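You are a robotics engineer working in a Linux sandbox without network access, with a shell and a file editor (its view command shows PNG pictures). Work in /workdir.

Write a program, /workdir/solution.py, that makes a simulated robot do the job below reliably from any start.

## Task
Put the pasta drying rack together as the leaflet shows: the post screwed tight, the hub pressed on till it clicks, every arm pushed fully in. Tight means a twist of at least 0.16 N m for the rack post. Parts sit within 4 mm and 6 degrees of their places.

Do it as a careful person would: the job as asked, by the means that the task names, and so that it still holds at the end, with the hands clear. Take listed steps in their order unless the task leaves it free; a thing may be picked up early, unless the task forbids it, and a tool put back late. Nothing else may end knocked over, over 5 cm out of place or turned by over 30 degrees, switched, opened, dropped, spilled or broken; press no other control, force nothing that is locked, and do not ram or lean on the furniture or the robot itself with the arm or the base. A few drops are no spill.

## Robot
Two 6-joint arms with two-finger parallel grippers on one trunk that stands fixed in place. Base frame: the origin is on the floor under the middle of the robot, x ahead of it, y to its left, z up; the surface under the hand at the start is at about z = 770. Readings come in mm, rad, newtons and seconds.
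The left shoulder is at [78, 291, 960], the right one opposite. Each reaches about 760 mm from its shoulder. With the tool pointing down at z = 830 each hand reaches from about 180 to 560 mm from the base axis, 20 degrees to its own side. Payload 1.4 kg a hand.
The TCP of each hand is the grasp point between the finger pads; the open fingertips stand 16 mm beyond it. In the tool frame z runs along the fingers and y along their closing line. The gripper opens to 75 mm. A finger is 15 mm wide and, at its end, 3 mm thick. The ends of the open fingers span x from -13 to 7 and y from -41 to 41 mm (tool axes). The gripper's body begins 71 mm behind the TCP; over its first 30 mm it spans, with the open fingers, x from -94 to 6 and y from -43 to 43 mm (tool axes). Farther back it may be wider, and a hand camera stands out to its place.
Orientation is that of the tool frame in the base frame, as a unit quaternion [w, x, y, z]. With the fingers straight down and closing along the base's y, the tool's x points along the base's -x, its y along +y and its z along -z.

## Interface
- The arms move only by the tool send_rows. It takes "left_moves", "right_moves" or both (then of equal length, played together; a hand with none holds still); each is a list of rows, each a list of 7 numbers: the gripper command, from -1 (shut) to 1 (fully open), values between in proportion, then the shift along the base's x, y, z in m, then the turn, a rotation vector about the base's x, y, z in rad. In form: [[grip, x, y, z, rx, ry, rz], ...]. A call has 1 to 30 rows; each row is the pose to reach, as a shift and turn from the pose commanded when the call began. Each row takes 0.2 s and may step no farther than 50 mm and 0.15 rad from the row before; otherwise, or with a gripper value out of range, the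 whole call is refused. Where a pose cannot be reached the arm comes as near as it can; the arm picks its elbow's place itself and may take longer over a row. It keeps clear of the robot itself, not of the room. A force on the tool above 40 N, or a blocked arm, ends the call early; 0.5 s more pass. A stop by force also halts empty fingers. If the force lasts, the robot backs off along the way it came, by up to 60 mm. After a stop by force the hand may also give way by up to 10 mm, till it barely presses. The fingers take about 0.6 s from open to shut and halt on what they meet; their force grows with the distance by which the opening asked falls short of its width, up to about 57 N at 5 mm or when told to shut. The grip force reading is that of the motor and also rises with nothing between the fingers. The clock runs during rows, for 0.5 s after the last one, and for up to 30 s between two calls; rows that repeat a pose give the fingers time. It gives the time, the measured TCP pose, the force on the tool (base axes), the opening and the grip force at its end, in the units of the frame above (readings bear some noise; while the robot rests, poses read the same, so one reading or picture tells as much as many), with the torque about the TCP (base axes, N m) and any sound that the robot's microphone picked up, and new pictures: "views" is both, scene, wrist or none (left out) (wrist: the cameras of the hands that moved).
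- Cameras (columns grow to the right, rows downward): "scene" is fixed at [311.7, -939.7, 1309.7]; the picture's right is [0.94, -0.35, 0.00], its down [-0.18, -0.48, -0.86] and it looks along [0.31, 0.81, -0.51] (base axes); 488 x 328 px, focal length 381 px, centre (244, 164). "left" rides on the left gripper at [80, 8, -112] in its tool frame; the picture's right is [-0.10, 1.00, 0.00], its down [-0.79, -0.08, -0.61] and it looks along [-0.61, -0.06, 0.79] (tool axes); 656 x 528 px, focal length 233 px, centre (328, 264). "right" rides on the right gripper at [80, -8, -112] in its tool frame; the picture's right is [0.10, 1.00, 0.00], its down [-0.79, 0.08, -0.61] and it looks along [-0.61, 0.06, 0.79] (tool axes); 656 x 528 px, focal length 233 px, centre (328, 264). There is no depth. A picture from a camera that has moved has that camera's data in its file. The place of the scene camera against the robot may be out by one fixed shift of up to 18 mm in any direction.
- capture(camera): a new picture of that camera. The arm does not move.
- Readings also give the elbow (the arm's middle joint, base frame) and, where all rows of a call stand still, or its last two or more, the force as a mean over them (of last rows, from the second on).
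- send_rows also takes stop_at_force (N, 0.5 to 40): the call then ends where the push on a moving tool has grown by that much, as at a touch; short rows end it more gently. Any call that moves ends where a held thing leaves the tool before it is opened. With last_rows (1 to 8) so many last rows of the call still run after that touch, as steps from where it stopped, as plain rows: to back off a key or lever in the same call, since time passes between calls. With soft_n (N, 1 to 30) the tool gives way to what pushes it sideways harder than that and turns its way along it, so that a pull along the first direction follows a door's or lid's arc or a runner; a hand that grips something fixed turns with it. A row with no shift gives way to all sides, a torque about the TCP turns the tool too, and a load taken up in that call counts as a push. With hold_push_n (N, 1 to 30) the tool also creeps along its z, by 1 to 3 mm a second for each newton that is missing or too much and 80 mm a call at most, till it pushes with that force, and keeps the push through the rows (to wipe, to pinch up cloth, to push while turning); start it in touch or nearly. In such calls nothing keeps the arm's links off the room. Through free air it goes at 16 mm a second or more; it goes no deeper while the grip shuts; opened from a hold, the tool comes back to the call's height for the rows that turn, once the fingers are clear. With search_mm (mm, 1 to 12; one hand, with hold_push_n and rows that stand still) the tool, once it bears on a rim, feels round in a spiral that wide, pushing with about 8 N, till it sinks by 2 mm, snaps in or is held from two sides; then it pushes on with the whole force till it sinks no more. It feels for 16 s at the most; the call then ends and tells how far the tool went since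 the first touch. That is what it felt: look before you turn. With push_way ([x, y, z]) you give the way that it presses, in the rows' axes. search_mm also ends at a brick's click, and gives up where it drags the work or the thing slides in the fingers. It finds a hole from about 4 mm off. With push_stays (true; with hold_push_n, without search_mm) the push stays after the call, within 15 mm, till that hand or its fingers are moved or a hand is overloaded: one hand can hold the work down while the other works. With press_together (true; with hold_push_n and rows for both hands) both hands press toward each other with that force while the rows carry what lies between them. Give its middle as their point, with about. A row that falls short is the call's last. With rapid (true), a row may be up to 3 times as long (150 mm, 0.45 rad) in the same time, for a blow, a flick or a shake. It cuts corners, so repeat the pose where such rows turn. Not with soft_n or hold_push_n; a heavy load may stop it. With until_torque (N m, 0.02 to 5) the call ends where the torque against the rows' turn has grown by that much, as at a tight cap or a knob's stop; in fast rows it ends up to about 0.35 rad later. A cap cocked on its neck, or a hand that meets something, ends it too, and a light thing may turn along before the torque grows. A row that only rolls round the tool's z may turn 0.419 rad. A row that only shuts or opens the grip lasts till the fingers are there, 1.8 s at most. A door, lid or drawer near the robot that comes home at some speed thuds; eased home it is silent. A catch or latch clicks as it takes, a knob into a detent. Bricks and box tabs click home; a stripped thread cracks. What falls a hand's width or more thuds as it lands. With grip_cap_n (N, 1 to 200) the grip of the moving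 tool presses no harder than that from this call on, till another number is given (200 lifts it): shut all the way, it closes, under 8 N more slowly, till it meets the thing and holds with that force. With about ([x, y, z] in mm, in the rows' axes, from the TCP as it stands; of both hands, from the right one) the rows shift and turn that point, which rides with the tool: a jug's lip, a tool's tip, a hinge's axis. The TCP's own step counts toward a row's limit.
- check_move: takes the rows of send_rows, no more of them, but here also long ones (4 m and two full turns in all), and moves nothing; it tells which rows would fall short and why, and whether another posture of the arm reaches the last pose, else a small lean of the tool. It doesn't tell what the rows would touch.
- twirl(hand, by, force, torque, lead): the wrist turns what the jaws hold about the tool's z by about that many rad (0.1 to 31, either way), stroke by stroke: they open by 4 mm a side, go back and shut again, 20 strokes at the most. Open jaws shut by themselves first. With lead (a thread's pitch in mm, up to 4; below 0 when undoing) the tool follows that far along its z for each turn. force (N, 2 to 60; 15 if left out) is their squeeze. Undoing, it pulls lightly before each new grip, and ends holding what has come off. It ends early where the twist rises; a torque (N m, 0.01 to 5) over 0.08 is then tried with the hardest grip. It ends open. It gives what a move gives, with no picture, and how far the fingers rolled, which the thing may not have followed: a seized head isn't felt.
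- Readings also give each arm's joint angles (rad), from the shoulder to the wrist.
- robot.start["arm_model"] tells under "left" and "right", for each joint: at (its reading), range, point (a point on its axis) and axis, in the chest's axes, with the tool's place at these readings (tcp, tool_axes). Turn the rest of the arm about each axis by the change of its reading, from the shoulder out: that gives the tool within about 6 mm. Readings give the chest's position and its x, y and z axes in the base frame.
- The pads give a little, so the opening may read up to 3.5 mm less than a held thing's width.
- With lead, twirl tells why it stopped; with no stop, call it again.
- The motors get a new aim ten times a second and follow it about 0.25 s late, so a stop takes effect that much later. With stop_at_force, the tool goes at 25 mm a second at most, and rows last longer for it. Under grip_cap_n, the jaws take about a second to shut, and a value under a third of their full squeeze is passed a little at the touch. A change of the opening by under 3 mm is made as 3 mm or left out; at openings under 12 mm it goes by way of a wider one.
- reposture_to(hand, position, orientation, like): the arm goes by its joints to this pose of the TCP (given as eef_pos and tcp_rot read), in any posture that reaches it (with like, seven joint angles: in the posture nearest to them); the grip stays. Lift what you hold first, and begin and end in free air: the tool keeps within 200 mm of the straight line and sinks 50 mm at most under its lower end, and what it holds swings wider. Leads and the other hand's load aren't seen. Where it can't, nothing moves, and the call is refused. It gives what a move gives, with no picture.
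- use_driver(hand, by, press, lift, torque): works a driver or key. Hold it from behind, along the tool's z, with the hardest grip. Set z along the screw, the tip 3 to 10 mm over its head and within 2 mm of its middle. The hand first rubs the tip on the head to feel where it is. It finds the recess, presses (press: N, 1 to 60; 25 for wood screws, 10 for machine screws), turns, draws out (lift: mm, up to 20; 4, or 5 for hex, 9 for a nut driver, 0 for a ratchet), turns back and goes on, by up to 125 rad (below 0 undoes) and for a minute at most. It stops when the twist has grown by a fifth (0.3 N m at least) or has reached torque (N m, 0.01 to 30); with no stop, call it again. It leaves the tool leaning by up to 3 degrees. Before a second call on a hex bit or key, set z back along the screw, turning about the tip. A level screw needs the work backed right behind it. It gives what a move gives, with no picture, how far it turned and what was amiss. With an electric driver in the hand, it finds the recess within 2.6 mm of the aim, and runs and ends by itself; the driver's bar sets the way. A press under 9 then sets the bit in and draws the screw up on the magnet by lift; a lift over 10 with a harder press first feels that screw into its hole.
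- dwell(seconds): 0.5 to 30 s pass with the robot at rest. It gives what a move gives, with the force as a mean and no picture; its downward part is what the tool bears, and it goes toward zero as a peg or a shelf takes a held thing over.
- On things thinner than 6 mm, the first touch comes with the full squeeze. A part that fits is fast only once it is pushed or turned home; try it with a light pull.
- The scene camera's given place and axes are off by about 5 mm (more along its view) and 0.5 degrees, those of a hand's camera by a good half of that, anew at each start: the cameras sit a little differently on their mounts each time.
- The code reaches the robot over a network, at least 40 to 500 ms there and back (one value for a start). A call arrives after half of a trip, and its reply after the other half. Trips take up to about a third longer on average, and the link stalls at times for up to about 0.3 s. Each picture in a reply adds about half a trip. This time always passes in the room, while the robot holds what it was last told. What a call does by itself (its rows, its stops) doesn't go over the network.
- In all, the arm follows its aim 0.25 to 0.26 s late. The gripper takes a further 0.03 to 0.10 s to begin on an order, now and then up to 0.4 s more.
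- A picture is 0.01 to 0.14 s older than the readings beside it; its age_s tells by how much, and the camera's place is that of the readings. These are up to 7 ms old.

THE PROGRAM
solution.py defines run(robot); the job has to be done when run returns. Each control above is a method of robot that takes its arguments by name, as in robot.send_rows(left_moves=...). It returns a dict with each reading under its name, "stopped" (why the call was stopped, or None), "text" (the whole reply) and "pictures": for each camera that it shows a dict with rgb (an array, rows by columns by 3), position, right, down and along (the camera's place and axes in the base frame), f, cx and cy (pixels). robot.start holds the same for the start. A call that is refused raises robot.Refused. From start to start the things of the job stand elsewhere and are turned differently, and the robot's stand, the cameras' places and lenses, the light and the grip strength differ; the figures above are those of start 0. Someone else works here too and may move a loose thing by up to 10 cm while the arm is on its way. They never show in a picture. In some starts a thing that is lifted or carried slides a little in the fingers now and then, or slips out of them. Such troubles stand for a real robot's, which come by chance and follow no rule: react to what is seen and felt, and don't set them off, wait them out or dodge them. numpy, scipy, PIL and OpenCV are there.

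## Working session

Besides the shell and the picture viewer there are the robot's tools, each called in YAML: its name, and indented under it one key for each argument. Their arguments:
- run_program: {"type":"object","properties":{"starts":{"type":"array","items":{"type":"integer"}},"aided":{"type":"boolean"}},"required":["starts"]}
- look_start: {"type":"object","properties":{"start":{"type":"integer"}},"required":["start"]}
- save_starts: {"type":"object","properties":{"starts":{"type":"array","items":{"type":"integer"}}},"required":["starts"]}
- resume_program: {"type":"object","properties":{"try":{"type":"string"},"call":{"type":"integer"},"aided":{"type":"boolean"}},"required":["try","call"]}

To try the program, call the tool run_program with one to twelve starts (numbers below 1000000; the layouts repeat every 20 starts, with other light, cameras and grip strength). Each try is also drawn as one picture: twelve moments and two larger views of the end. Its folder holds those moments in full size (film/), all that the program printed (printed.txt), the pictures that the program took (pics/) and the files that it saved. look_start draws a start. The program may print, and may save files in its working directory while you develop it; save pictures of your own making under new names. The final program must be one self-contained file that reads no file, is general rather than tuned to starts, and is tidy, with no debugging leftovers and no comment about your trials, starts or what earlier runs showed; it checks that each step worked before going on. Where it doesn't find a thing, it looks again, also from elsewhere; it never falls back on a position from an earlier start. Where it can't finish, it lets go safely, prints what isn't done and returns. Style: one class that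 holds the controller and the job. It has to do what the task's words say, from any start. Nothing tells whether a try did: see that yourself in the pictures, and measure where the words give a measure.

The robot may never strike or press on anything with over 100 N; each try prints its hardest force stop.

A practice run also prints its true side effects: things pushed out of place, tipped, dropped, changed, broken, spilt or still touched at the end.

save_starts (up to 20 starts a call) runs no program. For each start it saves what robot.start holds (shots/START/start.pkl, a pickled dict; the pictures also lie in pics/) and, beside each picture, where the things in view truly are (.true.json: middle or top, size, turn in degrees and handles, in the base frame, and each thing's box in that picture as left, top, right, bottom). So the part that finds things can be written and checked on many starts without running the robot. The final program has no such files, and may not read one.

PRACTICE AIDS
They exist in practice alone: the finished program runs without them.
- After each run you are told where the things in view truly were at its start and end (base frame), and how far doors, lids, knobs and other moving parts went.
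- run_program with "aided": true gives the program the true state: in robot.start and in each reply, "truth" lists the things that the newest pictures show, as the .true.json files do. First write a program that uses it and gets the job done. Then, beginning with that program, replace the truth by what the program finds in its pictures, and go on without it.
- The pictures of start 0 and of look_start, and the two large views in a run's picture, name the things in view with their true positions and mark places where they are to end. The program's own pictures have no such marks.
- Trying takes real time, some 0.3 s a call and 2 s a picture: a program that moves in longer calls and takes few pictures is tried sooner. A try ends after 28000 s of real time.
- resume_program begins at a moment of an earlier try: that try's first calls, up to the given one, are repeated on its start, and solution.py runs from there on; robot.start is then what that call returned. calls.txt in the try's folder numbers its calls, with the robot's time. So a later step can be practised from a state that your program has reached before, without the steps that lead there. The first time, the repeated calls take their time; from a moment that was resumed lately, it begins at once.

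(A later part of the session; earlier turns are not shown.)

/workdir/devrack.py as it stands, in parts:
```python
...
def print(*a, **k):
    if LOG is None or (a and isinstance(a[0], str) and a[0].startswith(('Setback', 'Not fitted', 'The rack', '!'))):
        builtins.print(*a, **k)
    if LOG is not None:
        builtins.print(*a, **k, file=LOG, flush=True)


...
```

run_program:
  starts: [2000,2101,2203,2305,2406,2508,2610,2712,2814,2917,3018,3119]

```text
start 2000: the program ran to its end; ended at 1153 s after 569 calls; force stops 0; side effects: none; picture: runs/055_start2000/film.png
truly, at the start (base frame, mm): rack arm middle [520.0, 109.0, 793.0], turned -90.0 degrees; rack arm middle [520.0, -391.0, 793.0], turned -90.0 degrees; rack arm middle [520.0, 154.0, 793.0], turned -90.0 degrees; rack arm middle [520.0, -436.0, 793.0], turned -90.0 degrees; rack arm middle [520.0, 199.0, 793.0], turned -90.0 degrees; rack arm middle [520.0, -481.0, 793.0], turned -90.0 degrees; rack arm middle [520.0, 244.0, 793.0], turned -90.0 degrees; rack arm middle [520.0, -526.0, 793.0], turned -90.0 degrees; rack post middle [553.0, -327.0, 801.0], turned -90.0 degrees; rack hub middle [510.0, 32.0, 806.0], turned -90.0 degrees; tea towel middle [514.0, 450.0, 771.0], its own corners [[719.0, 292.0, 771.0], [721.0, 593.0, 771.0], [318.0, 602.0, 771.0], [316.0, 300.0, 771.0]], 100% lying open
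truly, at the end (base frame, mm): rack arm middle [459.0, -155.0, 1010.0], turned -10.0 degrees; rack arm middle [531.0, -140.0, 1010.0], turned 35.0 degrees; rack arm middle [571.0, -78.0, 1010.0], turned 81.0 degrees; rack arm middle [556.0, -6.0, 1010.0], turned 125.0 degrees; rack arm middle [495.0, 34.0, 1010.0], turned 170.0 degrees; rack arm middle [422.0, 18.0, 1010.0], turned -144.0 degrees; rack arm middle [382.0, -43.0, 1010.0], turned -100.0 degrees; rack arm middle [398.0, -116.0, 1010.0], turned -54.0 degrees; rack post middle [477.0, -61.0, 907.0], turned -132.0 degrees; rack hub middle [477.0, -61.0, 1027.0], turned 169.0 degrees; tea towel middle [514.0, 450.0, 771.0], its own corners [[719.0, 292.0, 771.0], [721.0, 593.0, 771.0], [318.0, 602.0, 771.0], [316.0, 300.0, 771.0]], 100% lying open; green work board middle [570.0, -139.0, 783.0], turned -90.0 degrees; pasta rack foot middle [477.0, -61.0, 796.0], turned -160.0 degrees
The rack is put together.

start 2101: the program ran to its end; ended at 1439 s after 623 calls; force stops 0; side effects: none; picture: runs/055_start2101/film.png
truly, at the start (base frame, mm): rack arm middle [520.0, 109.0, 793.0], turned -90.0 degrees; rack arm middle [520.0, -391.0, 793.0], turned -90.0 degrees; rack arm middle [520.0, 154.0, 793.0], turned -90.0 degrees; rack arm middle [520.0, -436.0, 793.0], turned -90.0 degrees; rack arm middle [520.0, 199.0, 793.0], turned -90.0 degrees; rack arm middle [520.0, -481.0, 793.0], turned -90.0 degrees; rack arm middle [520.0, 244.0, 793.0], turned -90.0 degrees; rack arm middle [520.0, -526.0, 793.0], turned -90.0 degrees; rack post middle [553.0, -327.0, 801.0], turned -90.0 degrees; rack hub middle [510.0, 32.0, 806.0], turned -90.0 degrees; tea towel middle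 [514.0, 450.0, 771.0], its own corners [[719.0, 292.0, 771.0], [722.0, 593.0, 771.0], [319.0, 602.0, 771.0], [316.0, 300.0, 771.0]], 100% lying open
truly, at the end (base frame, mm): rack arm middle [465.0, -150.0, 1010.0], turned -8.0 degrees; rack arm middle [537.0, -133.0, 1010.0], turned 37.0 degrees; rack arm middle [576.0, -70.0, 1010.0], turned 82.0 degrees; rack arm middle [558.0, 2.0, 1010.0], turned 128.0 degrees; rack arm middle [496.0, 40.0, 1010.0], turned 172.0 degrees; rack arm middle [424.0, 22.0, 1010.0], turned -143.0 degrees; rack arm middle [386.0, -41.0, 1010.0], turned -98.0 degrees; rack arm middle [403.0, -112.0, 1010.0], turned -53.0 degrees; rack post middle [481.0, -55.0, 907.0], turned -62.0 degrees; rack hub middle [481.0, -55.0, 1027.0], turned 80.0 degrees; tea towel middle [514.0, 450.0, 771.0], its own corners [[719.0, 292.0, 771.0], [722.0, 593.0, 771.0], [319.0, 602.0, 771.0], [316.0, 300.0, 771.0]], 100% lying open; green work board middle [569.0, -140.0, 783.0], turned -90.0 degrees; pasta rack foot middle [481.0, -55.0, 796.0], turned -161.0 degrees
Setback: stopped in row 22 (right hand): the held thing left the tool; the commanded pose is now the measured one.
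Setback: the hub is not seen where it should be.
The rack is put together.

start 2203: the program ran to its end; ended at 1173 s after 584 calls; force stops 0; side effects: none; picture: runs/055_start2203/film.png
truly, at the start (base frame, mm): rack arm middle [520.0, 109.0, 793.0], turned -90.0 degrees; rack arm middle [520.0, -391.0, 793.0], turned -90.0 degrees; rack arm middle [520.0, 154.0, 793.0], turned -90.0 degrees; rack arm middle [520.0, -436.0, 793.0], turned -90.0 degrees; rack arm middle [520.0, 199.0, 793.0], turned -90.0 degrees; rack arm middle [520.0, -481.0, 793.0], turned -90.0 degrees; rack arm middle [520.0, 244.0, 793.0], turned -90.0 degrees; rack arm middle [520.0, -526.0, 793.0], turned -90.0 degrees; rack post middle [553.0, -327.0, 801.0], turned -90.0 degrees; rack hub middle [510.0, 32.0, 806.0], turned -90.0 degrees; tea towel middle [514.0, 450.0, 771.0], its own corners [[719.0, 292.0, 771.0], [722.0, 593.0, 771.0], [319.0, 602.0, 771.0], [316.0, 300.0, 771.0]], 100% lying open
truly, at the end (base frame, mm): rack arm middle [472.0, -151.0, 1010.0], turned -1.0 degrees; rack arm middle [541.0, -125.0, 1010.0], turned 44.0 degrees; rack arm middle [571.0, -59.0, 1010.0], turned 89.0 degrees; rack arm middle [545.0, 10.0, 1010.0], turned 134.0 degrees; rack arm middle [480.0, 41.0, 1010.0], turned 178.0 degrees; rack arm middle [410.0, 16.0, 1010.0], turned -136.0 degrees; rack arm middle [379.0, -51.0, 1010.0], turned -92.0 degrees; rack arm middle [404.0, -120.0, 1010.0], turned -46.0 degrees; rack post middle [475.0, -55.0, 907.0], turned -95.0 degrees; rack hub middle [475.0, -55.0, 1027.0], turned 132.0 degrees; tea towel middle [514.0, 450.0, 771.0], its own corners [[719.0, 292.0, 771.0], [722.0, 593.0, 771.0], [319.0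, 602.0, 771.0], [316.0, 300.0, 771.0]], 100% lying open; green work board middle [569.0, -140.0, 783.0], turned -90.0 degrees; pasta rack foot middle [475.0, -55.0, 796.0], turned -120.0 degrees
truly, parts that move: tomato ketchup bottle flip lid turns from 0 (shut) to 150 (open) degrees: -0 at the start, -0 to -0 on the way, -0 at the end
The rack is put together.

start 2305: the program ran to its end; ended at 1302 s after 607 calls; force stops 0; side effects: none; picture: runs/055_start2305/film.png
truly, at the start (base frame, mm): rack arm middle [520.0, 109.0, 793.0], turned -90.0 degrees; rack arm middle [520.0, -391.0, 793.0], turned -90.0 degrees; rack arm middle [520.0, 154.0, 793.0], turned -90.0 degrees; rack arm middle [520.0, -436.0, 793.0], turned -90.0 degrees; rack arm middle [520.0, 199.0, 793.0], turned -90.0 degrees; rack arm middle [520.0, -481.0, 793.0], turned -90.0 degrees; rack arm middle [520.0, 244.0, 793.0], turned -90.0 degrees; rack arm middle [520.0, -526.0, 793.0], turned -90.0 degrees; rack post middle [553.0, -327.0, 801.0], turned -90.0 degrees; rack hub middle [510.0, 32.0, 806.0], turned -90.0 degrees; tea towel middle [514.0, 450.0, 771.0], its own corners [[719.0, 292.0, 771.0], [722.0, 593.0, 771.0], [319.0, 602.0, 771.0], [316.0, 300.0, 771.0]], 100% lying open
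truly, at the end (base frame, mm): rack arm middle [476.0, -151.0, 1010.0], turned 2.0 degrees; rack arm middle [542.0, -121.0, 1010.0], turned 47.0 degrees; rack arm middle [570.0, -53.0, 1010.0], turned 92.0 degrees; rack arm middle [540.0, 15.0, 1010.0], turned 137.0 degrees; rack arm middle [472.0, 42.0, 1010.0], turned -178.0 degrees; rack arm middle [405.0, 12.0, 1010.0], turned -133.0 degrees; rack arm middle [378.0, -56.0, 1010.0], turned -88.0 degrees; rack arm middle [407.0, -123.0, 1010.0], turned -43.0 degrees; rack post middle [474.0, -54.0, 907.0], turned -119.0 degrees; rack hub middle [474.0, -54.0, 1027.0], turned 135.0 degrees; tea towel middle [514.0, 450.0, 771.0], its own corners [[719.0, 292.0, 771.0], [722.0, 593.0, 771.0], [319.0, 602.0, 771.0], [316.0, 300.0, 771.0]], 100% lying open; green work board middle [569.0, -140.0, 783.0], turned -90.0 degrees; pasta rack foot middle [474.0, -54.0, 796.0], turned -142.0 degrees
The rack is put together.

start 2406: the program ran to its end; ended at 1135 s after 575 calls; force stops 0; side effects: none; picture: runs/055_start2406/film.png
truly, at the start (base frame, mm): rack arm middle [520.0, 109.0, 793.0], turned -90.0 degrees; rack arm middle [520.0, -391.0, 793.0], turned -90.0 degrees; rack arm middle [520.0, 154.0, 793.0], turned -90.0 degrees; rack arm middle [520.0, -436.0, 793.0], turned -90.0 degrees; rack arm middle [520.0, 199.0, 793.0], turned -90.0 degrees; rack arm middle [520.0, -481.0, 793.0], turned -90.0 degrees; rack arm middle [520.0, 244.0, 793.0], turned -90.0 degrees; rack arm middle [520.0, -526.0, 793.0], turned -90.0 degrees; rack post middle [553.0, -327.0, 801.0], turned -90.0 degrees; rack hub middle [510.0, 32.0, 806.0], turned -90.0 degrees; tea towel middle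 [514.0, 450.0, 771.0], its own corners [[719.0, 292.0, 771.0], [721.0, 593.0, 771.0], [318.0, 602.0, 771.0], [316.0, 300.0, 771.0]], 100% lying open
truly, at the end (base frame, mm): rack arm middle [477.0, -153.0, 1010.0], turned -1.0 degrees; rack arm middle [546.0, -127.0, 1010.0], turned 44.0 degrees; rack arm middle [576.0, -61.0, 1010.0], turned 88.0 degrees; rack arm middle [550.0, 8.0, 1010.0], turned 134.0 degrees; rack arm middle [483.0, 39.0, 1010.0], turned 179.0 degrees; rack arm middle [413.0, 12.0, 1010.0], turned -135.0 degrees; rack arm middle [384.0, -55.0, 1010.0], turned -91.0 degrees; rack arm middle [410.0, -123.0, 1010.0], turned -45.0 degrees; rack post middle [480.0, -57.0, 907.0], turned -124.0 degrees; rack hub middle [480.0, -57.0, 1027.0], turned 133.0 degrees; tea towel middle [514.0, 450.0, 771.0], its own corners [[719.0, 292.0, 771.0], [721.0, 593.0, 771.0], [318.0, 602.0, 771.0], [316.0, 300.0, 771.0]], 100% lying open; green work board middle [570.0, -139.0, 783.0], turned -90.0 degrees; pasta rack foot middle [480.0, -57.0, 796.0], turned -148.0 degrees
The rack is put together.

start 2508: the program ran to its end; ended at 1312 s after 578 calls; force stops 0; side effects: none; picture: runs/055_start2508/film.png
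truly, at the start (base frame, mm): rack arm middle [520.0, 109.0, 793.0], turned -90.0 degrees; rack arm middle [520.0, -391.0, 793.0], turned -90.0 degrees; rack arm middle [520.0, 154.0, 793.0], turned -90.0 degrees; rack arm middle [520.0, -436.0, 793.0], turned -90.0 degrees; rack arm middle [520.0, 199.0, 793.0], turned -90.0 degrees; rack arm middle [520.0, -481.0, 793.0], turned -90.0 degrees; rack arm middle [520.0, 244.0, 793.0], turned -90.0 degrees; rack arm middle [520.0, -526.0, 793.0], turned -90.0 degrees; rack post middle [553.0, -327.0, 801.0], turned -90.0 degrees; rack hub middle [510.0, 32.0, 806.0], turned -90.0 degrees; tea towel middle [514.0, 450.0, 771.0], its own corners [[719.0, 292.0, 771.0], [721.0, 593.0, 771.0], [318.0, 602.0, 771.0], [316.0, 300.0, 771.0]], 100% lying open
truly, at the end (base frame, mm): rack arm middle [475.0, -152.0, 1010.0], turned 1.0 degrees; rack arm middle [543.0, -124.0, 1010.0], turned 46.0 degrees; rack arm middle [572.0, -57.0, 1010.0], turned 90.0 degrees; rack arm middle [544.0, 11.0, 1010.0], turned 136.0 degrees; rack arm middle [476.0, 40.0, 1010.0], turned -179.0 degrees; rack arm middle [408.0, 11.0, 1010.0], turned -134.0 degrees; rack arm middle [380.0, -57.0, 1010.0], turned -89.0 degrees; rack arm middle [408.0, -124.0, 1010.0], turned -44.0 degrees; rack post middle [476.0, -57.0, 907.0], turned 124.0 degrees; rack hub middle [476.0, -57.0, 1027.0], turned 134.0 degrees; tea towel middle [514.0, 450.0, 771.0], its own corners [[719.0, 292.0, 771.0], [721.0, 593.0, 771.0], [318.0, 602.0, 771.0], [316.0, 300.0, 771.0]], 100% lying open; green work board middle [570.0, -139.0, 783.0], turned -90.0 degrees; pasta rack foot middle [476.0, -57.0, 796.0], turned 100.0 degrees
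truly, parts that move: pepper mill top turns from 0 (shut) to 360 (open) degrees: 0 at the start, 0 to 0 on the way, 0 at the end
The rack is put together.

start 2610: the program ran to its end; ended at 1203 s after 582 calls; force stops 0; side effects: none; picture: runs/055_start2610/film.png
truly, at the start (base frame, mm): rack arm middle [520.0, 109.0, 793.0], turned -90.0 degrees; rack arm middle [520.0, -391.0, 793.0], turned -90.0 degrees; rack arm middle [520.0, 154.0, 793.0], turned -90.0 degrees; rack arm middle [520.0, -436.0, 793.0], turned -90.0 degrees; rack arm middle [520.0, 199.0, 793.0], turned -90.0 degrees; rack arm middle [520.0, -481.0, 793.0], turned -90.0 degrees; rack arm middle [520.0, 244.0, 793.0], turned -90.0 degrees; rack arm middle [520.0, -526.0, 793.0], turned -90.0 degrees; rack post middle [553.0, -327.0, 801.0], turned -90.0 degrees; rack hub middle [510.0, 32.0, 806.0], turned -90.0 degrees; tea towel middle [514.0, 450.0, 771.0], its own corners [[719.0, 292.0, 771.0], [721.0, 593.0, 771.0], [318.0, 602.0, 771.0], [316.0, 300.0, 771.0]], 100% lying open
truly, at the end (base frame, mm): rack arm middle [474.0, -158.0, 1010.0], turned -4.0 degrees; rack arm middle [544.0, -135.0, 1010.0], turned 41.0 degrees; rack arm middle [578.0, -71.0, 1010.0], turned 85.0 degrees; rack arm middle [556.0, 0.0, 1010.0], turned 131.0 degrees; rack arm middle [491.0, 34.0, 1010.0], turned 176.0 degrees; rack arm middle [421.0, 12.0, 1010.0], turned -139.0 degrees; rack arm middle [387.0, -52.0, 1010.0], turned -94.0 degrees; rack arm middle [409.0, -123.0, 1010.0], turned -49.0 degrees; rack post middle [483.0, -61.0, 907.0], turned -115.0 degrees; rack hub middle [483.0, -61.0, 1027.0], turned 129.0 degrees; tea towel middle [514.0,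 450.0, 771.0], its own corners [[719.0, 292.0, 771.0], [721.0, 593.0, 771.0], [318.0, 602.0, 771.0], [316.0, 300.0, 771.0]], 100% lying open; green work board middle [570.0, -139.0, 783.0], turned -90.0 degrees; pasta rack foot middle [483.0, -61.0, 796.0], turned -141.0 degrees
The rack is put together.

start 2712: the program ran to its end; ended at 1258 s after 564 calls; force stops 0; side effects: none; picture: runs/055_start2712/film.png
truly, at the start (base frame, mm): rack arm middle [520.0, 109.0, 793.0], turned -90.0 degrees; rack arm middle [520.0, -391.0, 793.0], turned -90.0 degrees; rack arm middle [520.0, 154.0, 793.0], turned -90.0 degrees; rack arm middle [520.0, -436.0, 793.0], turned -90.0 degrees; rack arm middle [520.0, 199.0, 793.0], turned -90.0 degrees; rack arm middle [520.0, -481.0, 793.0], turned -90.0 degrees; rack arm middle [520.0, 244.0, 793.0], turned -90.0 degrees; rack arm middle [520.0, -526.0, 793.0], turned -90.0 degrees; rack post middle [553.0, -327.0, 801.0], turned -90.0 degrees; rack hub middle [510.0, 32.0, 806.0], turned -90.0 degrees; tea towel middle [514.0, 450.0, 771.0], its own corners [[719.0, 292.0, 771.0], [721.0, 593.0, 771.0], [318.0, 602.0, 771.0], [316.0, 300.0, 771.0]], 100% lying open
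truly, at the end (base frame, mm): rack arm middle [476.0, -154.0, 1010.0], turned 1.0 degrees; rack arm middle [543.0, -126.0, 1010.0], turned 46.0 degrees; rack arm middle [571.0, -58.0, 1010.0], turned 91.0 degrees; rack arm middle [543.0, 10.0, 1010.0], turned 136.0 degrees; rack arm middle [475.0, 38.0, 1010.0], turned -179.0 degrees; rack arm middle [407.0, 9.0, 1010.0], turned -134.0 degrees; rack arm middle [379.0, -59.0, 1010.0], turned -89.0 degrees; rack arm middle [408.0, -126.0, 1010.0], turned -44.0 degrees; rack post middle [475.0, -58.0, 907.0], turned -127.0 degrees; rack hub middle [475.0, -58.0, 1027.0], turned 135.0 degrees; tea towel middle [514.0, 450.0, 771.0], its own corners [[719.0, 292.0, 771.0], [721.0, 593.0, 771.0], [318.0, 602.0, 771.0], [316.0, 300.0, 771.0]], 100% lying open; green work board middle [570.0, -139.0, 783.0], turned -90.0 degrees; pasta rack foot middle [475.0, -58.0, 796.0], turned -150.0 degrees
The rack is put together.

start 2814: the program ran to its end; ended at 1179 s after 553 calls; force stops 0; side effects: none; picture: runs/055_start2814/film.png
truly, at the start (base frame, mm): rack arm middle [520.0, 109.0, 793.0], turned -90.0 degrees; rack arm middle [520.0, -391.0, 793.0], turned -90.0 degrees; rack arm middle [520.0, 154.0, 793.0], turned -90.0 degrees; rack arm middle [520.0, -436.0, 793.0], turned -90.0 degrees; rack arm middle [520.0, 199.0, 793.0], turned -90.0 degrees; rack arm middle [520.0, -481.0, 793.0], turned -90.0 degrees; rack arm middle [520.0, 244.0, 793.0], turned -90.0 degrees; rack arm middle [520.0, -526.0, 793.0], turned -90.0 degrees; rack post middle [553.0, -327.0, 801.0], turned -90.0 degrees; rack hub middle [510.0, 32.0, 806.0], turned -90.0 degrees; tea towel middle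 [514.0, 450.0, 771.0], its own corners [[719.0, 292.0, 771.0], [722.0, 593.0, 771.0], [319.0, 602.0, 771.0], [316.0, 300.0, 771.0]], 100% lying open
truly, at the end (base frame, mm): rack arm middle [480.0, -157.0, 1010.0], turned 0.0 degrees; rack arm middle [548.0, -130.0, 1010.0], turned 44.0 degrees; rack arm middle [578.0, -64.0, 1010.0], turned 89.0 degrees; rack arm middle [551.0, 6.0, 1010.0], turned 135.0 degrees; rack arm middle [485.0, 35.0, 1010.0], turned 179.0 degrees; rack arm middle [415.0, 9.0, 1010.0], turned -135.0 degrees; rack arm middle [386.0, -57.0, 1010.0], turned -91.0 degrees; rack arm middle [412.0, -126.0, 1010.0], turned -46.0 degrees; rack post middle [482.0, -61.0, 907.0], turned -112.0 degrees; rack hub middle [482.0, -61.0, 1027.0], turned 133.0 degrees; tea towel middle [514.0, 450.0, 771.0], its own corners [[719.0, 292.0, 771.0], [722.0, 593.0, 771.0], [319.0, 602.0, 771.0], [316.0, 300.0, 771.0]], 100% lying open; green work board middle [569.0, -140.0, 783.0], turned -90.0 degrees; pasta rack foot middle [482.0, -61.0, 796.0], turned -140.0 degrees
truly, parts that move: tomato ketchup bottle flip lid turns from 0 (shut) to 150 (open) degrees: -0 at the start, -0 to -0 on the way, -0 at the end
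The rack is put together.

start 2917: the program ran to its end; ended at 1402 s after 620 calls; force stops 0; side effects: none; picture: runs/055_start2917/film.png
truly, at the start (base frame, mm): rack arm middle [520.0, 109.0, 793.0], turned -90.0 degrees; rack arm middle [520.0, -391.0, 793.0], turned -90.0 degrees; rack arm middle [520.0, 154.0, 793.0], turned -90.0 degrees; rack arm middle [520.0, -436.0, 793.0], turned -90.0 degrees; rack arm middle [520.0, 199.0, 793.0], turned -90.0 degrees; rack arm middle [520.0, -481.0, 793.0], turned -90.0 degrees; rack arm middle [520.0, 244.0, 793.0], turned -90.0 degrees; rack arm middle [520.0, -526.0, 793.0], turned -90.0 degrees; rack post middle [553.0, -327.0, 801.0], turned -90.0 degrees; rack hub middle [510.0, 32.0, 806.0], turned -90.0 degrees; tea towel middle [514.0, 450.0, 771.0], its own corners [[719.0, 292.0, 771.0], [721.0, 593.0, 771.0], [318.0, 602.0, 771.0], [316.0, 300.0, 771.0]], 100% lying open
truly, at the end (base frame, mm): rack arm middle [472.0, -150.0, 1010.0], turned -2.0 degrees; rack arm middle [541.0, -126.0, 1010.0], turned 43.0 degrees; rack arm middle [573.0, -61.0, 1010.0], turned 87.0 degrees; rack arm middle [549.0, 9.0, 1010.0], turned 133.0 degrees; rack arm middle [483.0, 42.0, 1010.0], turned 178.0 degrees; rack arm middle [413.0, 18.0, 1010.0], turned -137.0 degrees; rack arm middle [381.0, -49.0, 1010.0], turned -92.0 degrees; rack arm middle [406.0, -118.0, 1010.0], turned -47.0 degrees; rack post middle [477.0, -54.0, 907.0], turned 147.0 degrees; rack hub middle [477.0, -54.0, 1027.0], turned 130.0 degrees; tea towel middle [514.0, 450.0, 771.0], its own corners [[719.0, 292.0, 771.0], [721.0, 593.0, 771.0], [318.0, 602.0, 771.0], [316.0, 300.0, 771.0]], 100% lying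 open; green work board middle [570.0, -139.0, 783.0], turned -90.0 degrees; pasta rack foot middle [477.0, -54.0, 796.0], turned 122.0 degrees
The rack is put together.

start 3018: the program ran to its end; ended at 1374 s after 684 calls; force stops 0; side effects: none; picture: runs/055_start3018/film.png
truly, at the start (base frame, mm): rack arm middle [520.0, 109.0, 793.0], turned -90.0 degrees; rack arm middle [520.0, -391.0, 793.0], turned -90.0 degrees; rack arm middle [520.0, 154.0, 793.0], turned -90.0 degrees; rack arm middle [520.0, -436.0, 793.0], turned -90.0 degrees; rack arm middle [520.0, 199.0, 793.0], turned -90.0 degrees; rack arm middle [520.0, -481.0, 793.0], turned -90.0 degrees; rack arm middle [520.0, 244.0, 793.0], turned -90.0 degrees; rack arm middle [520.0, -526.0, 793.0], turned -90.0 degrees; rack post middle [553.0, -327.0, 801.0], turned -90.0 degrees; rack hub middle [510.0, 32.0, 806.0], turned -90.0 degrees; tea towel middle [514.0, 450.0, 771.0], its own corners [[719.0, 292.0, 771.0], [722.0, 593.0, 771.0], [319.0, 602.0, 771.0], [316.0, 300.0, 771.0]], 100% lying open
truly, at the end (base frame, mm): rack arm middle [470.0, -148.0, 1010.0], turned -1.0 degrees; rack arm middle [539.0, -123.0, 1010.0], turned 44.0 degrees; rack arm middle [570.0, -57.0, 1010.0], turned 88.0 degrees; rack arm middle [546.0, 12.0, 1010.0], turned 133.0 degrees; rack arm middle [480.0, 44.0, 1010.0], turned 178.0 degrees; rack arm middle [410.0, 19.0, 1010.0], turned -136.0 degrees; rack arm middle [378.0, -48.0, 1010.0], turned -91.0 degrees; rack arm middle [403.0, -117.0, 1010.0], turned -47.0 degrees; rack post middle [474.0, -52.0, 907.0], turned 61.0 degrees; rack hub middle [474.0, -52.0, 1027.0], turned 131.0 degrees; tea towel middle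 [514.0, 450.0, 771.0], its own corners [[719.0, 292.0, 771.0], [722.0, 593.0, 771.0], [319.0, 602.0, 771.0], [316.0, 300.0, 771.0]], 100% lying open; green work board middle [569.0, -139.0, 783.0], turned -90.0 degrees; pasta rack foot middle [474.0, -52.0, 796.0], turned 35.0 degrees
Setback: the rack does not turn as it should.
The rack is put together.

start 3119: the program ran to its end; ended at 1304 s after 613 calls; force stops 0; side effects: none; picture: runs/055_start3119/film.png
truly, at the start (base frame, mm): rack arm middle [520.0, 109.0, 793.0], turned -90.0 degrees; rack arm middle [520.0, -391.0, 793.0], turned -90.0 degrees; rack arm middle [520.0, 154.0, 793.0], turned -90.0 degrees; rack arm middle [520.0, -436.0, 793.0], turned -90.0 degrees; rack arm middle [520.0, 199.0, 793.0], turned -90.0 degrees; rack arm middle [520.0, -481.0, 793.0], turned -90.0 degrees; rack arm middle [520.0, 244.0, 793.0], turned -90.0 degrees; rack arm middle [520.0, -526.0, 793.0], turned -90.0 degrees; rack post middle [553.0, -327.0, 801.0], turned -90.0 degrees; rack hub middle [510.0, 32.0, 806.0], turned -90.0 degrees; tea towel middle [514.0, 450.0, 771.0], its own corners [[719.0, 292.0, 771.0], [721.0, 593.0, 771.0], [318.0, 602.0, 771.0], [316.0, 300.0, 771.0]], 100% lying open
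truly, at the end (base frame, mm): rack arm middle [472.0, -155.0, 1010.0], turned -5.0 degrees; rack arm middle [543.0, -133.0, 1010.0], turned 41.0 degrees; rack arm middle [577.0, -67.0, 1010.0], turned 86.0 degrees; rack arm middle [554.0, 3.0, 1010.0], turned 131.0 degrees; rack arm middle [489.0, 37.0, 1010.0], turned 176.0 degrees; rack arm middle [419.0, 15.0, 1010.0], turned -139.0 degrees; rack arm middle [385.0, -50.0, 1010.0], turned -94.0 degrees; rack arm middle [407.0, -120.0, 1010.0], turned -49.0 degrees; rack post middle [481.0, -59.0, 907.0], turned -134.0 degrees; rack hub middle [481.0, -59.0, 1027.0], turned 129.0 degrees; tea towel middle [514.0, 450.0, 771.0], its own corners [[719.0, 292.0, 771.0], [721.0, 593.0, 771.0], [318.0, 602.0, 771.0], [316.0, 300.0, 771.0]], 100% lying open; green work board middle [569.0, -140.0, 783.0], turned -90.0 degrees; pasta rack foot middle [481.0, -59.0, 796.0], turned -157.0 degrees
The rack is put together.
```

```bash
cd /workdir && ls runs/055_start2101/pics | grep png | sed -n 1,95p | sed 's/.png//; s/_left/l/; s/_right/r/' | tr '\n' ' '; echo; grep -v send_rows runs/055_start2101/calls.txt | tr '\n' ';'; ls runs/055_start2101/film
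```

```text
000l 000r 000_scene 005l 007l 010l 014r 017r 019r 025r 026r 029r 034r 043r 044r 049r 053l 057r 062l 064l 069l 076l 086r 087r 089r 094r 101r 102r 105r 109r 113l 113r 116l 116r 123l 123r 129r 136r 143r 149r 157r 164r 171r 177r 185r 192r 198r 205r 214l 217r 224r 230r 239r 244l 248r 250r 254r 258l 258r 261l 261r 279l 279r 284r 287r 294r 304r 308r 312r 313r 316l 318l 322l 324l 324r 328l 328r 338l 338r 342l 342r 343l 343r 347r 352r 355r 360r 363l 365l 369l 371l 371r 375l 375r 384l 
1 0.9 s reposture_to;2 1.9 s reposture_to;28 92.8 s reposture_to;00_0s.png
01_68s.png
02_113s.png
03_180s.png
04_262s.png
05_374s.png
06_466s.png
07_650s.png
08_896s.png
09_1105s.png
10_1297s.png
11_1439s.png
```

View /workdir/runs/055_start2101/film.png

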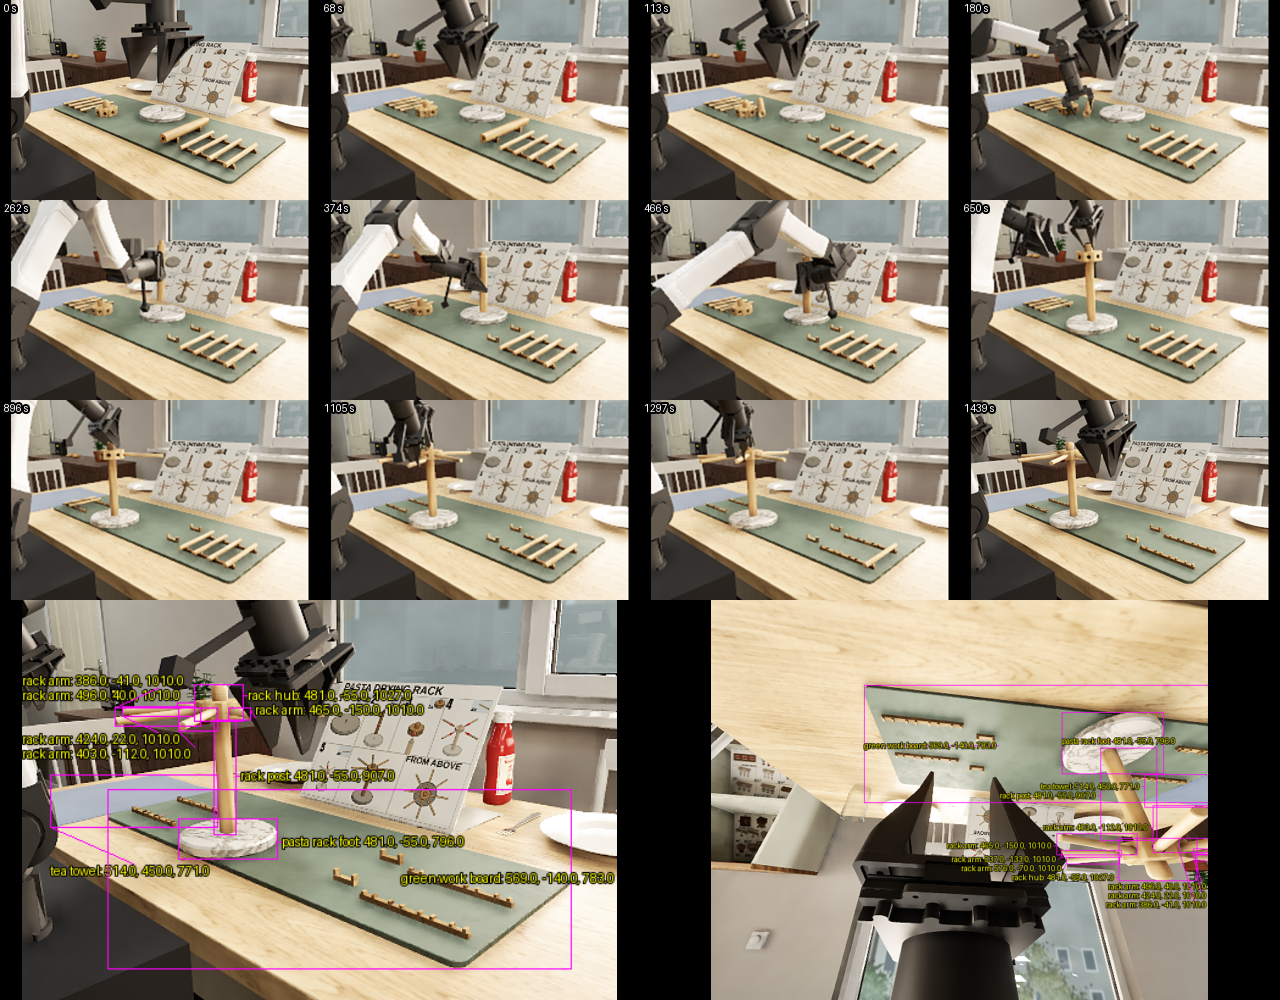

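```bash
cd /workdir && awk '$1>=165 && $1<=215 {printf "%s:%s ", $1, $2}' runs/055_start2101/calls.txt; cat > solution.py <<'E'
def run(robot):
    print(robot.start["t"])
E
```

```text
165:466.3 166:467.8 167:473.2 168:474.4 169:475.7 170:481.2 171:482.2 172:485.6 173:487.1 174:492.5 175:493.7 176:495.0 177:500.2 178:505.7 179:506.8 180:513.0 181:515.0 182:516.0 183:517.4 184:523.5 185:524.8 186:526.1 187:531.7 188:532.7 189:534.2 190:540.4 191:541.5 192:542.9 193:548.5 194:549.5 195:551.2 196:557.1 197:558.4 198:559.6 199:561.8 200:563.0 201:569.6 202:570.6 203:572.6 204:578.7 205:582.6 206:583.6 207:591.2 208:592.2 209:598.4 210:599.4 211:602.8 212:603.9 213:607.3 214:608.7 215:611.0 
```

resume_program:
  try: "055_start2101"
  call: 182

```text
start 2101: the program ran to its end; ended at 516 s after 0 calls; force stops 0; side effects: none; picture: runs/056_start2101/film.png
truly, at the start (base frame, mm): rack arm middle [520.0, 109.0, 793.0], turned -90.0 degrees; rack arm middle [520.0, -391.0, 793.0], turned -90.0 degrees; rack arm middle [520.0, 154.0, 793.0], turned -90.0 degrees; rack arm middle [520.0, -436.0, 793.0], turned -90.0 degrees; rack arm middle [520.0, 199.0, 793.0], turned -90.0 degrees; rack arm middle [520.0, -481.0, 793.0], turned -90.0 degrees; rack arm middle [520.0, 244.0, 793.0], turned -90.0 degrees; rack arm middle [520.0, -526.0, 793.0], turned -90.0 degrees; rack post middle [553.0, -327.0, 801.0], turned -90.0 degrees; rack hub middle [510.0, 32.0, 806.0], turned -90.0 degrees; tea towel middle [514.0, 450.0, 771.0], its own corners [[719.0, 292.0, 771.0], [722.0, 593.0, 771.0], [319.0, 602.0, 771.0], [316.0, 300.0, 771.0]], 100% lying open
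truly, at the end (base frame, mm): rack arm middle [520.0, 109.0, 793.0], turned -90.0 degrees; rack arm middle [520.0, -391.0, 793.0], turned -90.0 degrees; rack arm middle [520.0, 154.0, 793.0], turned -90.0 degrees; rack arm middle [520.0, -436.0, 793.0], turned -90.0 degrees; rack arm middle [520.0, 199.0, 793.0], turned -90.0 degrees; rack arm middle [520.0, -481.0, 793.0], turned -90.0 degrees; rack arm middle [520.0, 244.0, 793.0], turned -90.0 degrees; rack arm middle [520.0, -526.0, 793.0], turned -90.0 degrees; rack post middle [643.0, -168.0, 907.0], turned -53.0 degrees; rack hub middle [508.0, 63.0, 806.0], turned -132.0 degrees; pasta rack foot middle [643.0, -168.0, 796.0], turned -152.0 degrees; green work board middle [570.0, -140.0, 783.0], turned -90.0 degrees; pasta rack leaflet middle [896.0, -110.0, 903.0], turned -92.0 degrees; tea towel middle [514.0, 450.0, 771.0], its own corners [[719.0, 292.0, 771.0], [722.0, 593.0, 771.0], [319.0, 602.0, 771.0], [316.0, 300.0, 771.0]], 100% lying open; fork middle [945.0, -380.0, 773.0], turned -177.0 degrees; tomato ketchup bottle middle [1074.0, -263.0, 868.0], turned 4.0 degrees
516.0
```

```bash
cd /workdir && cp tmp/final_055.py solution.py && cmp solution.py rack.py
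```

```text
(no output)
```

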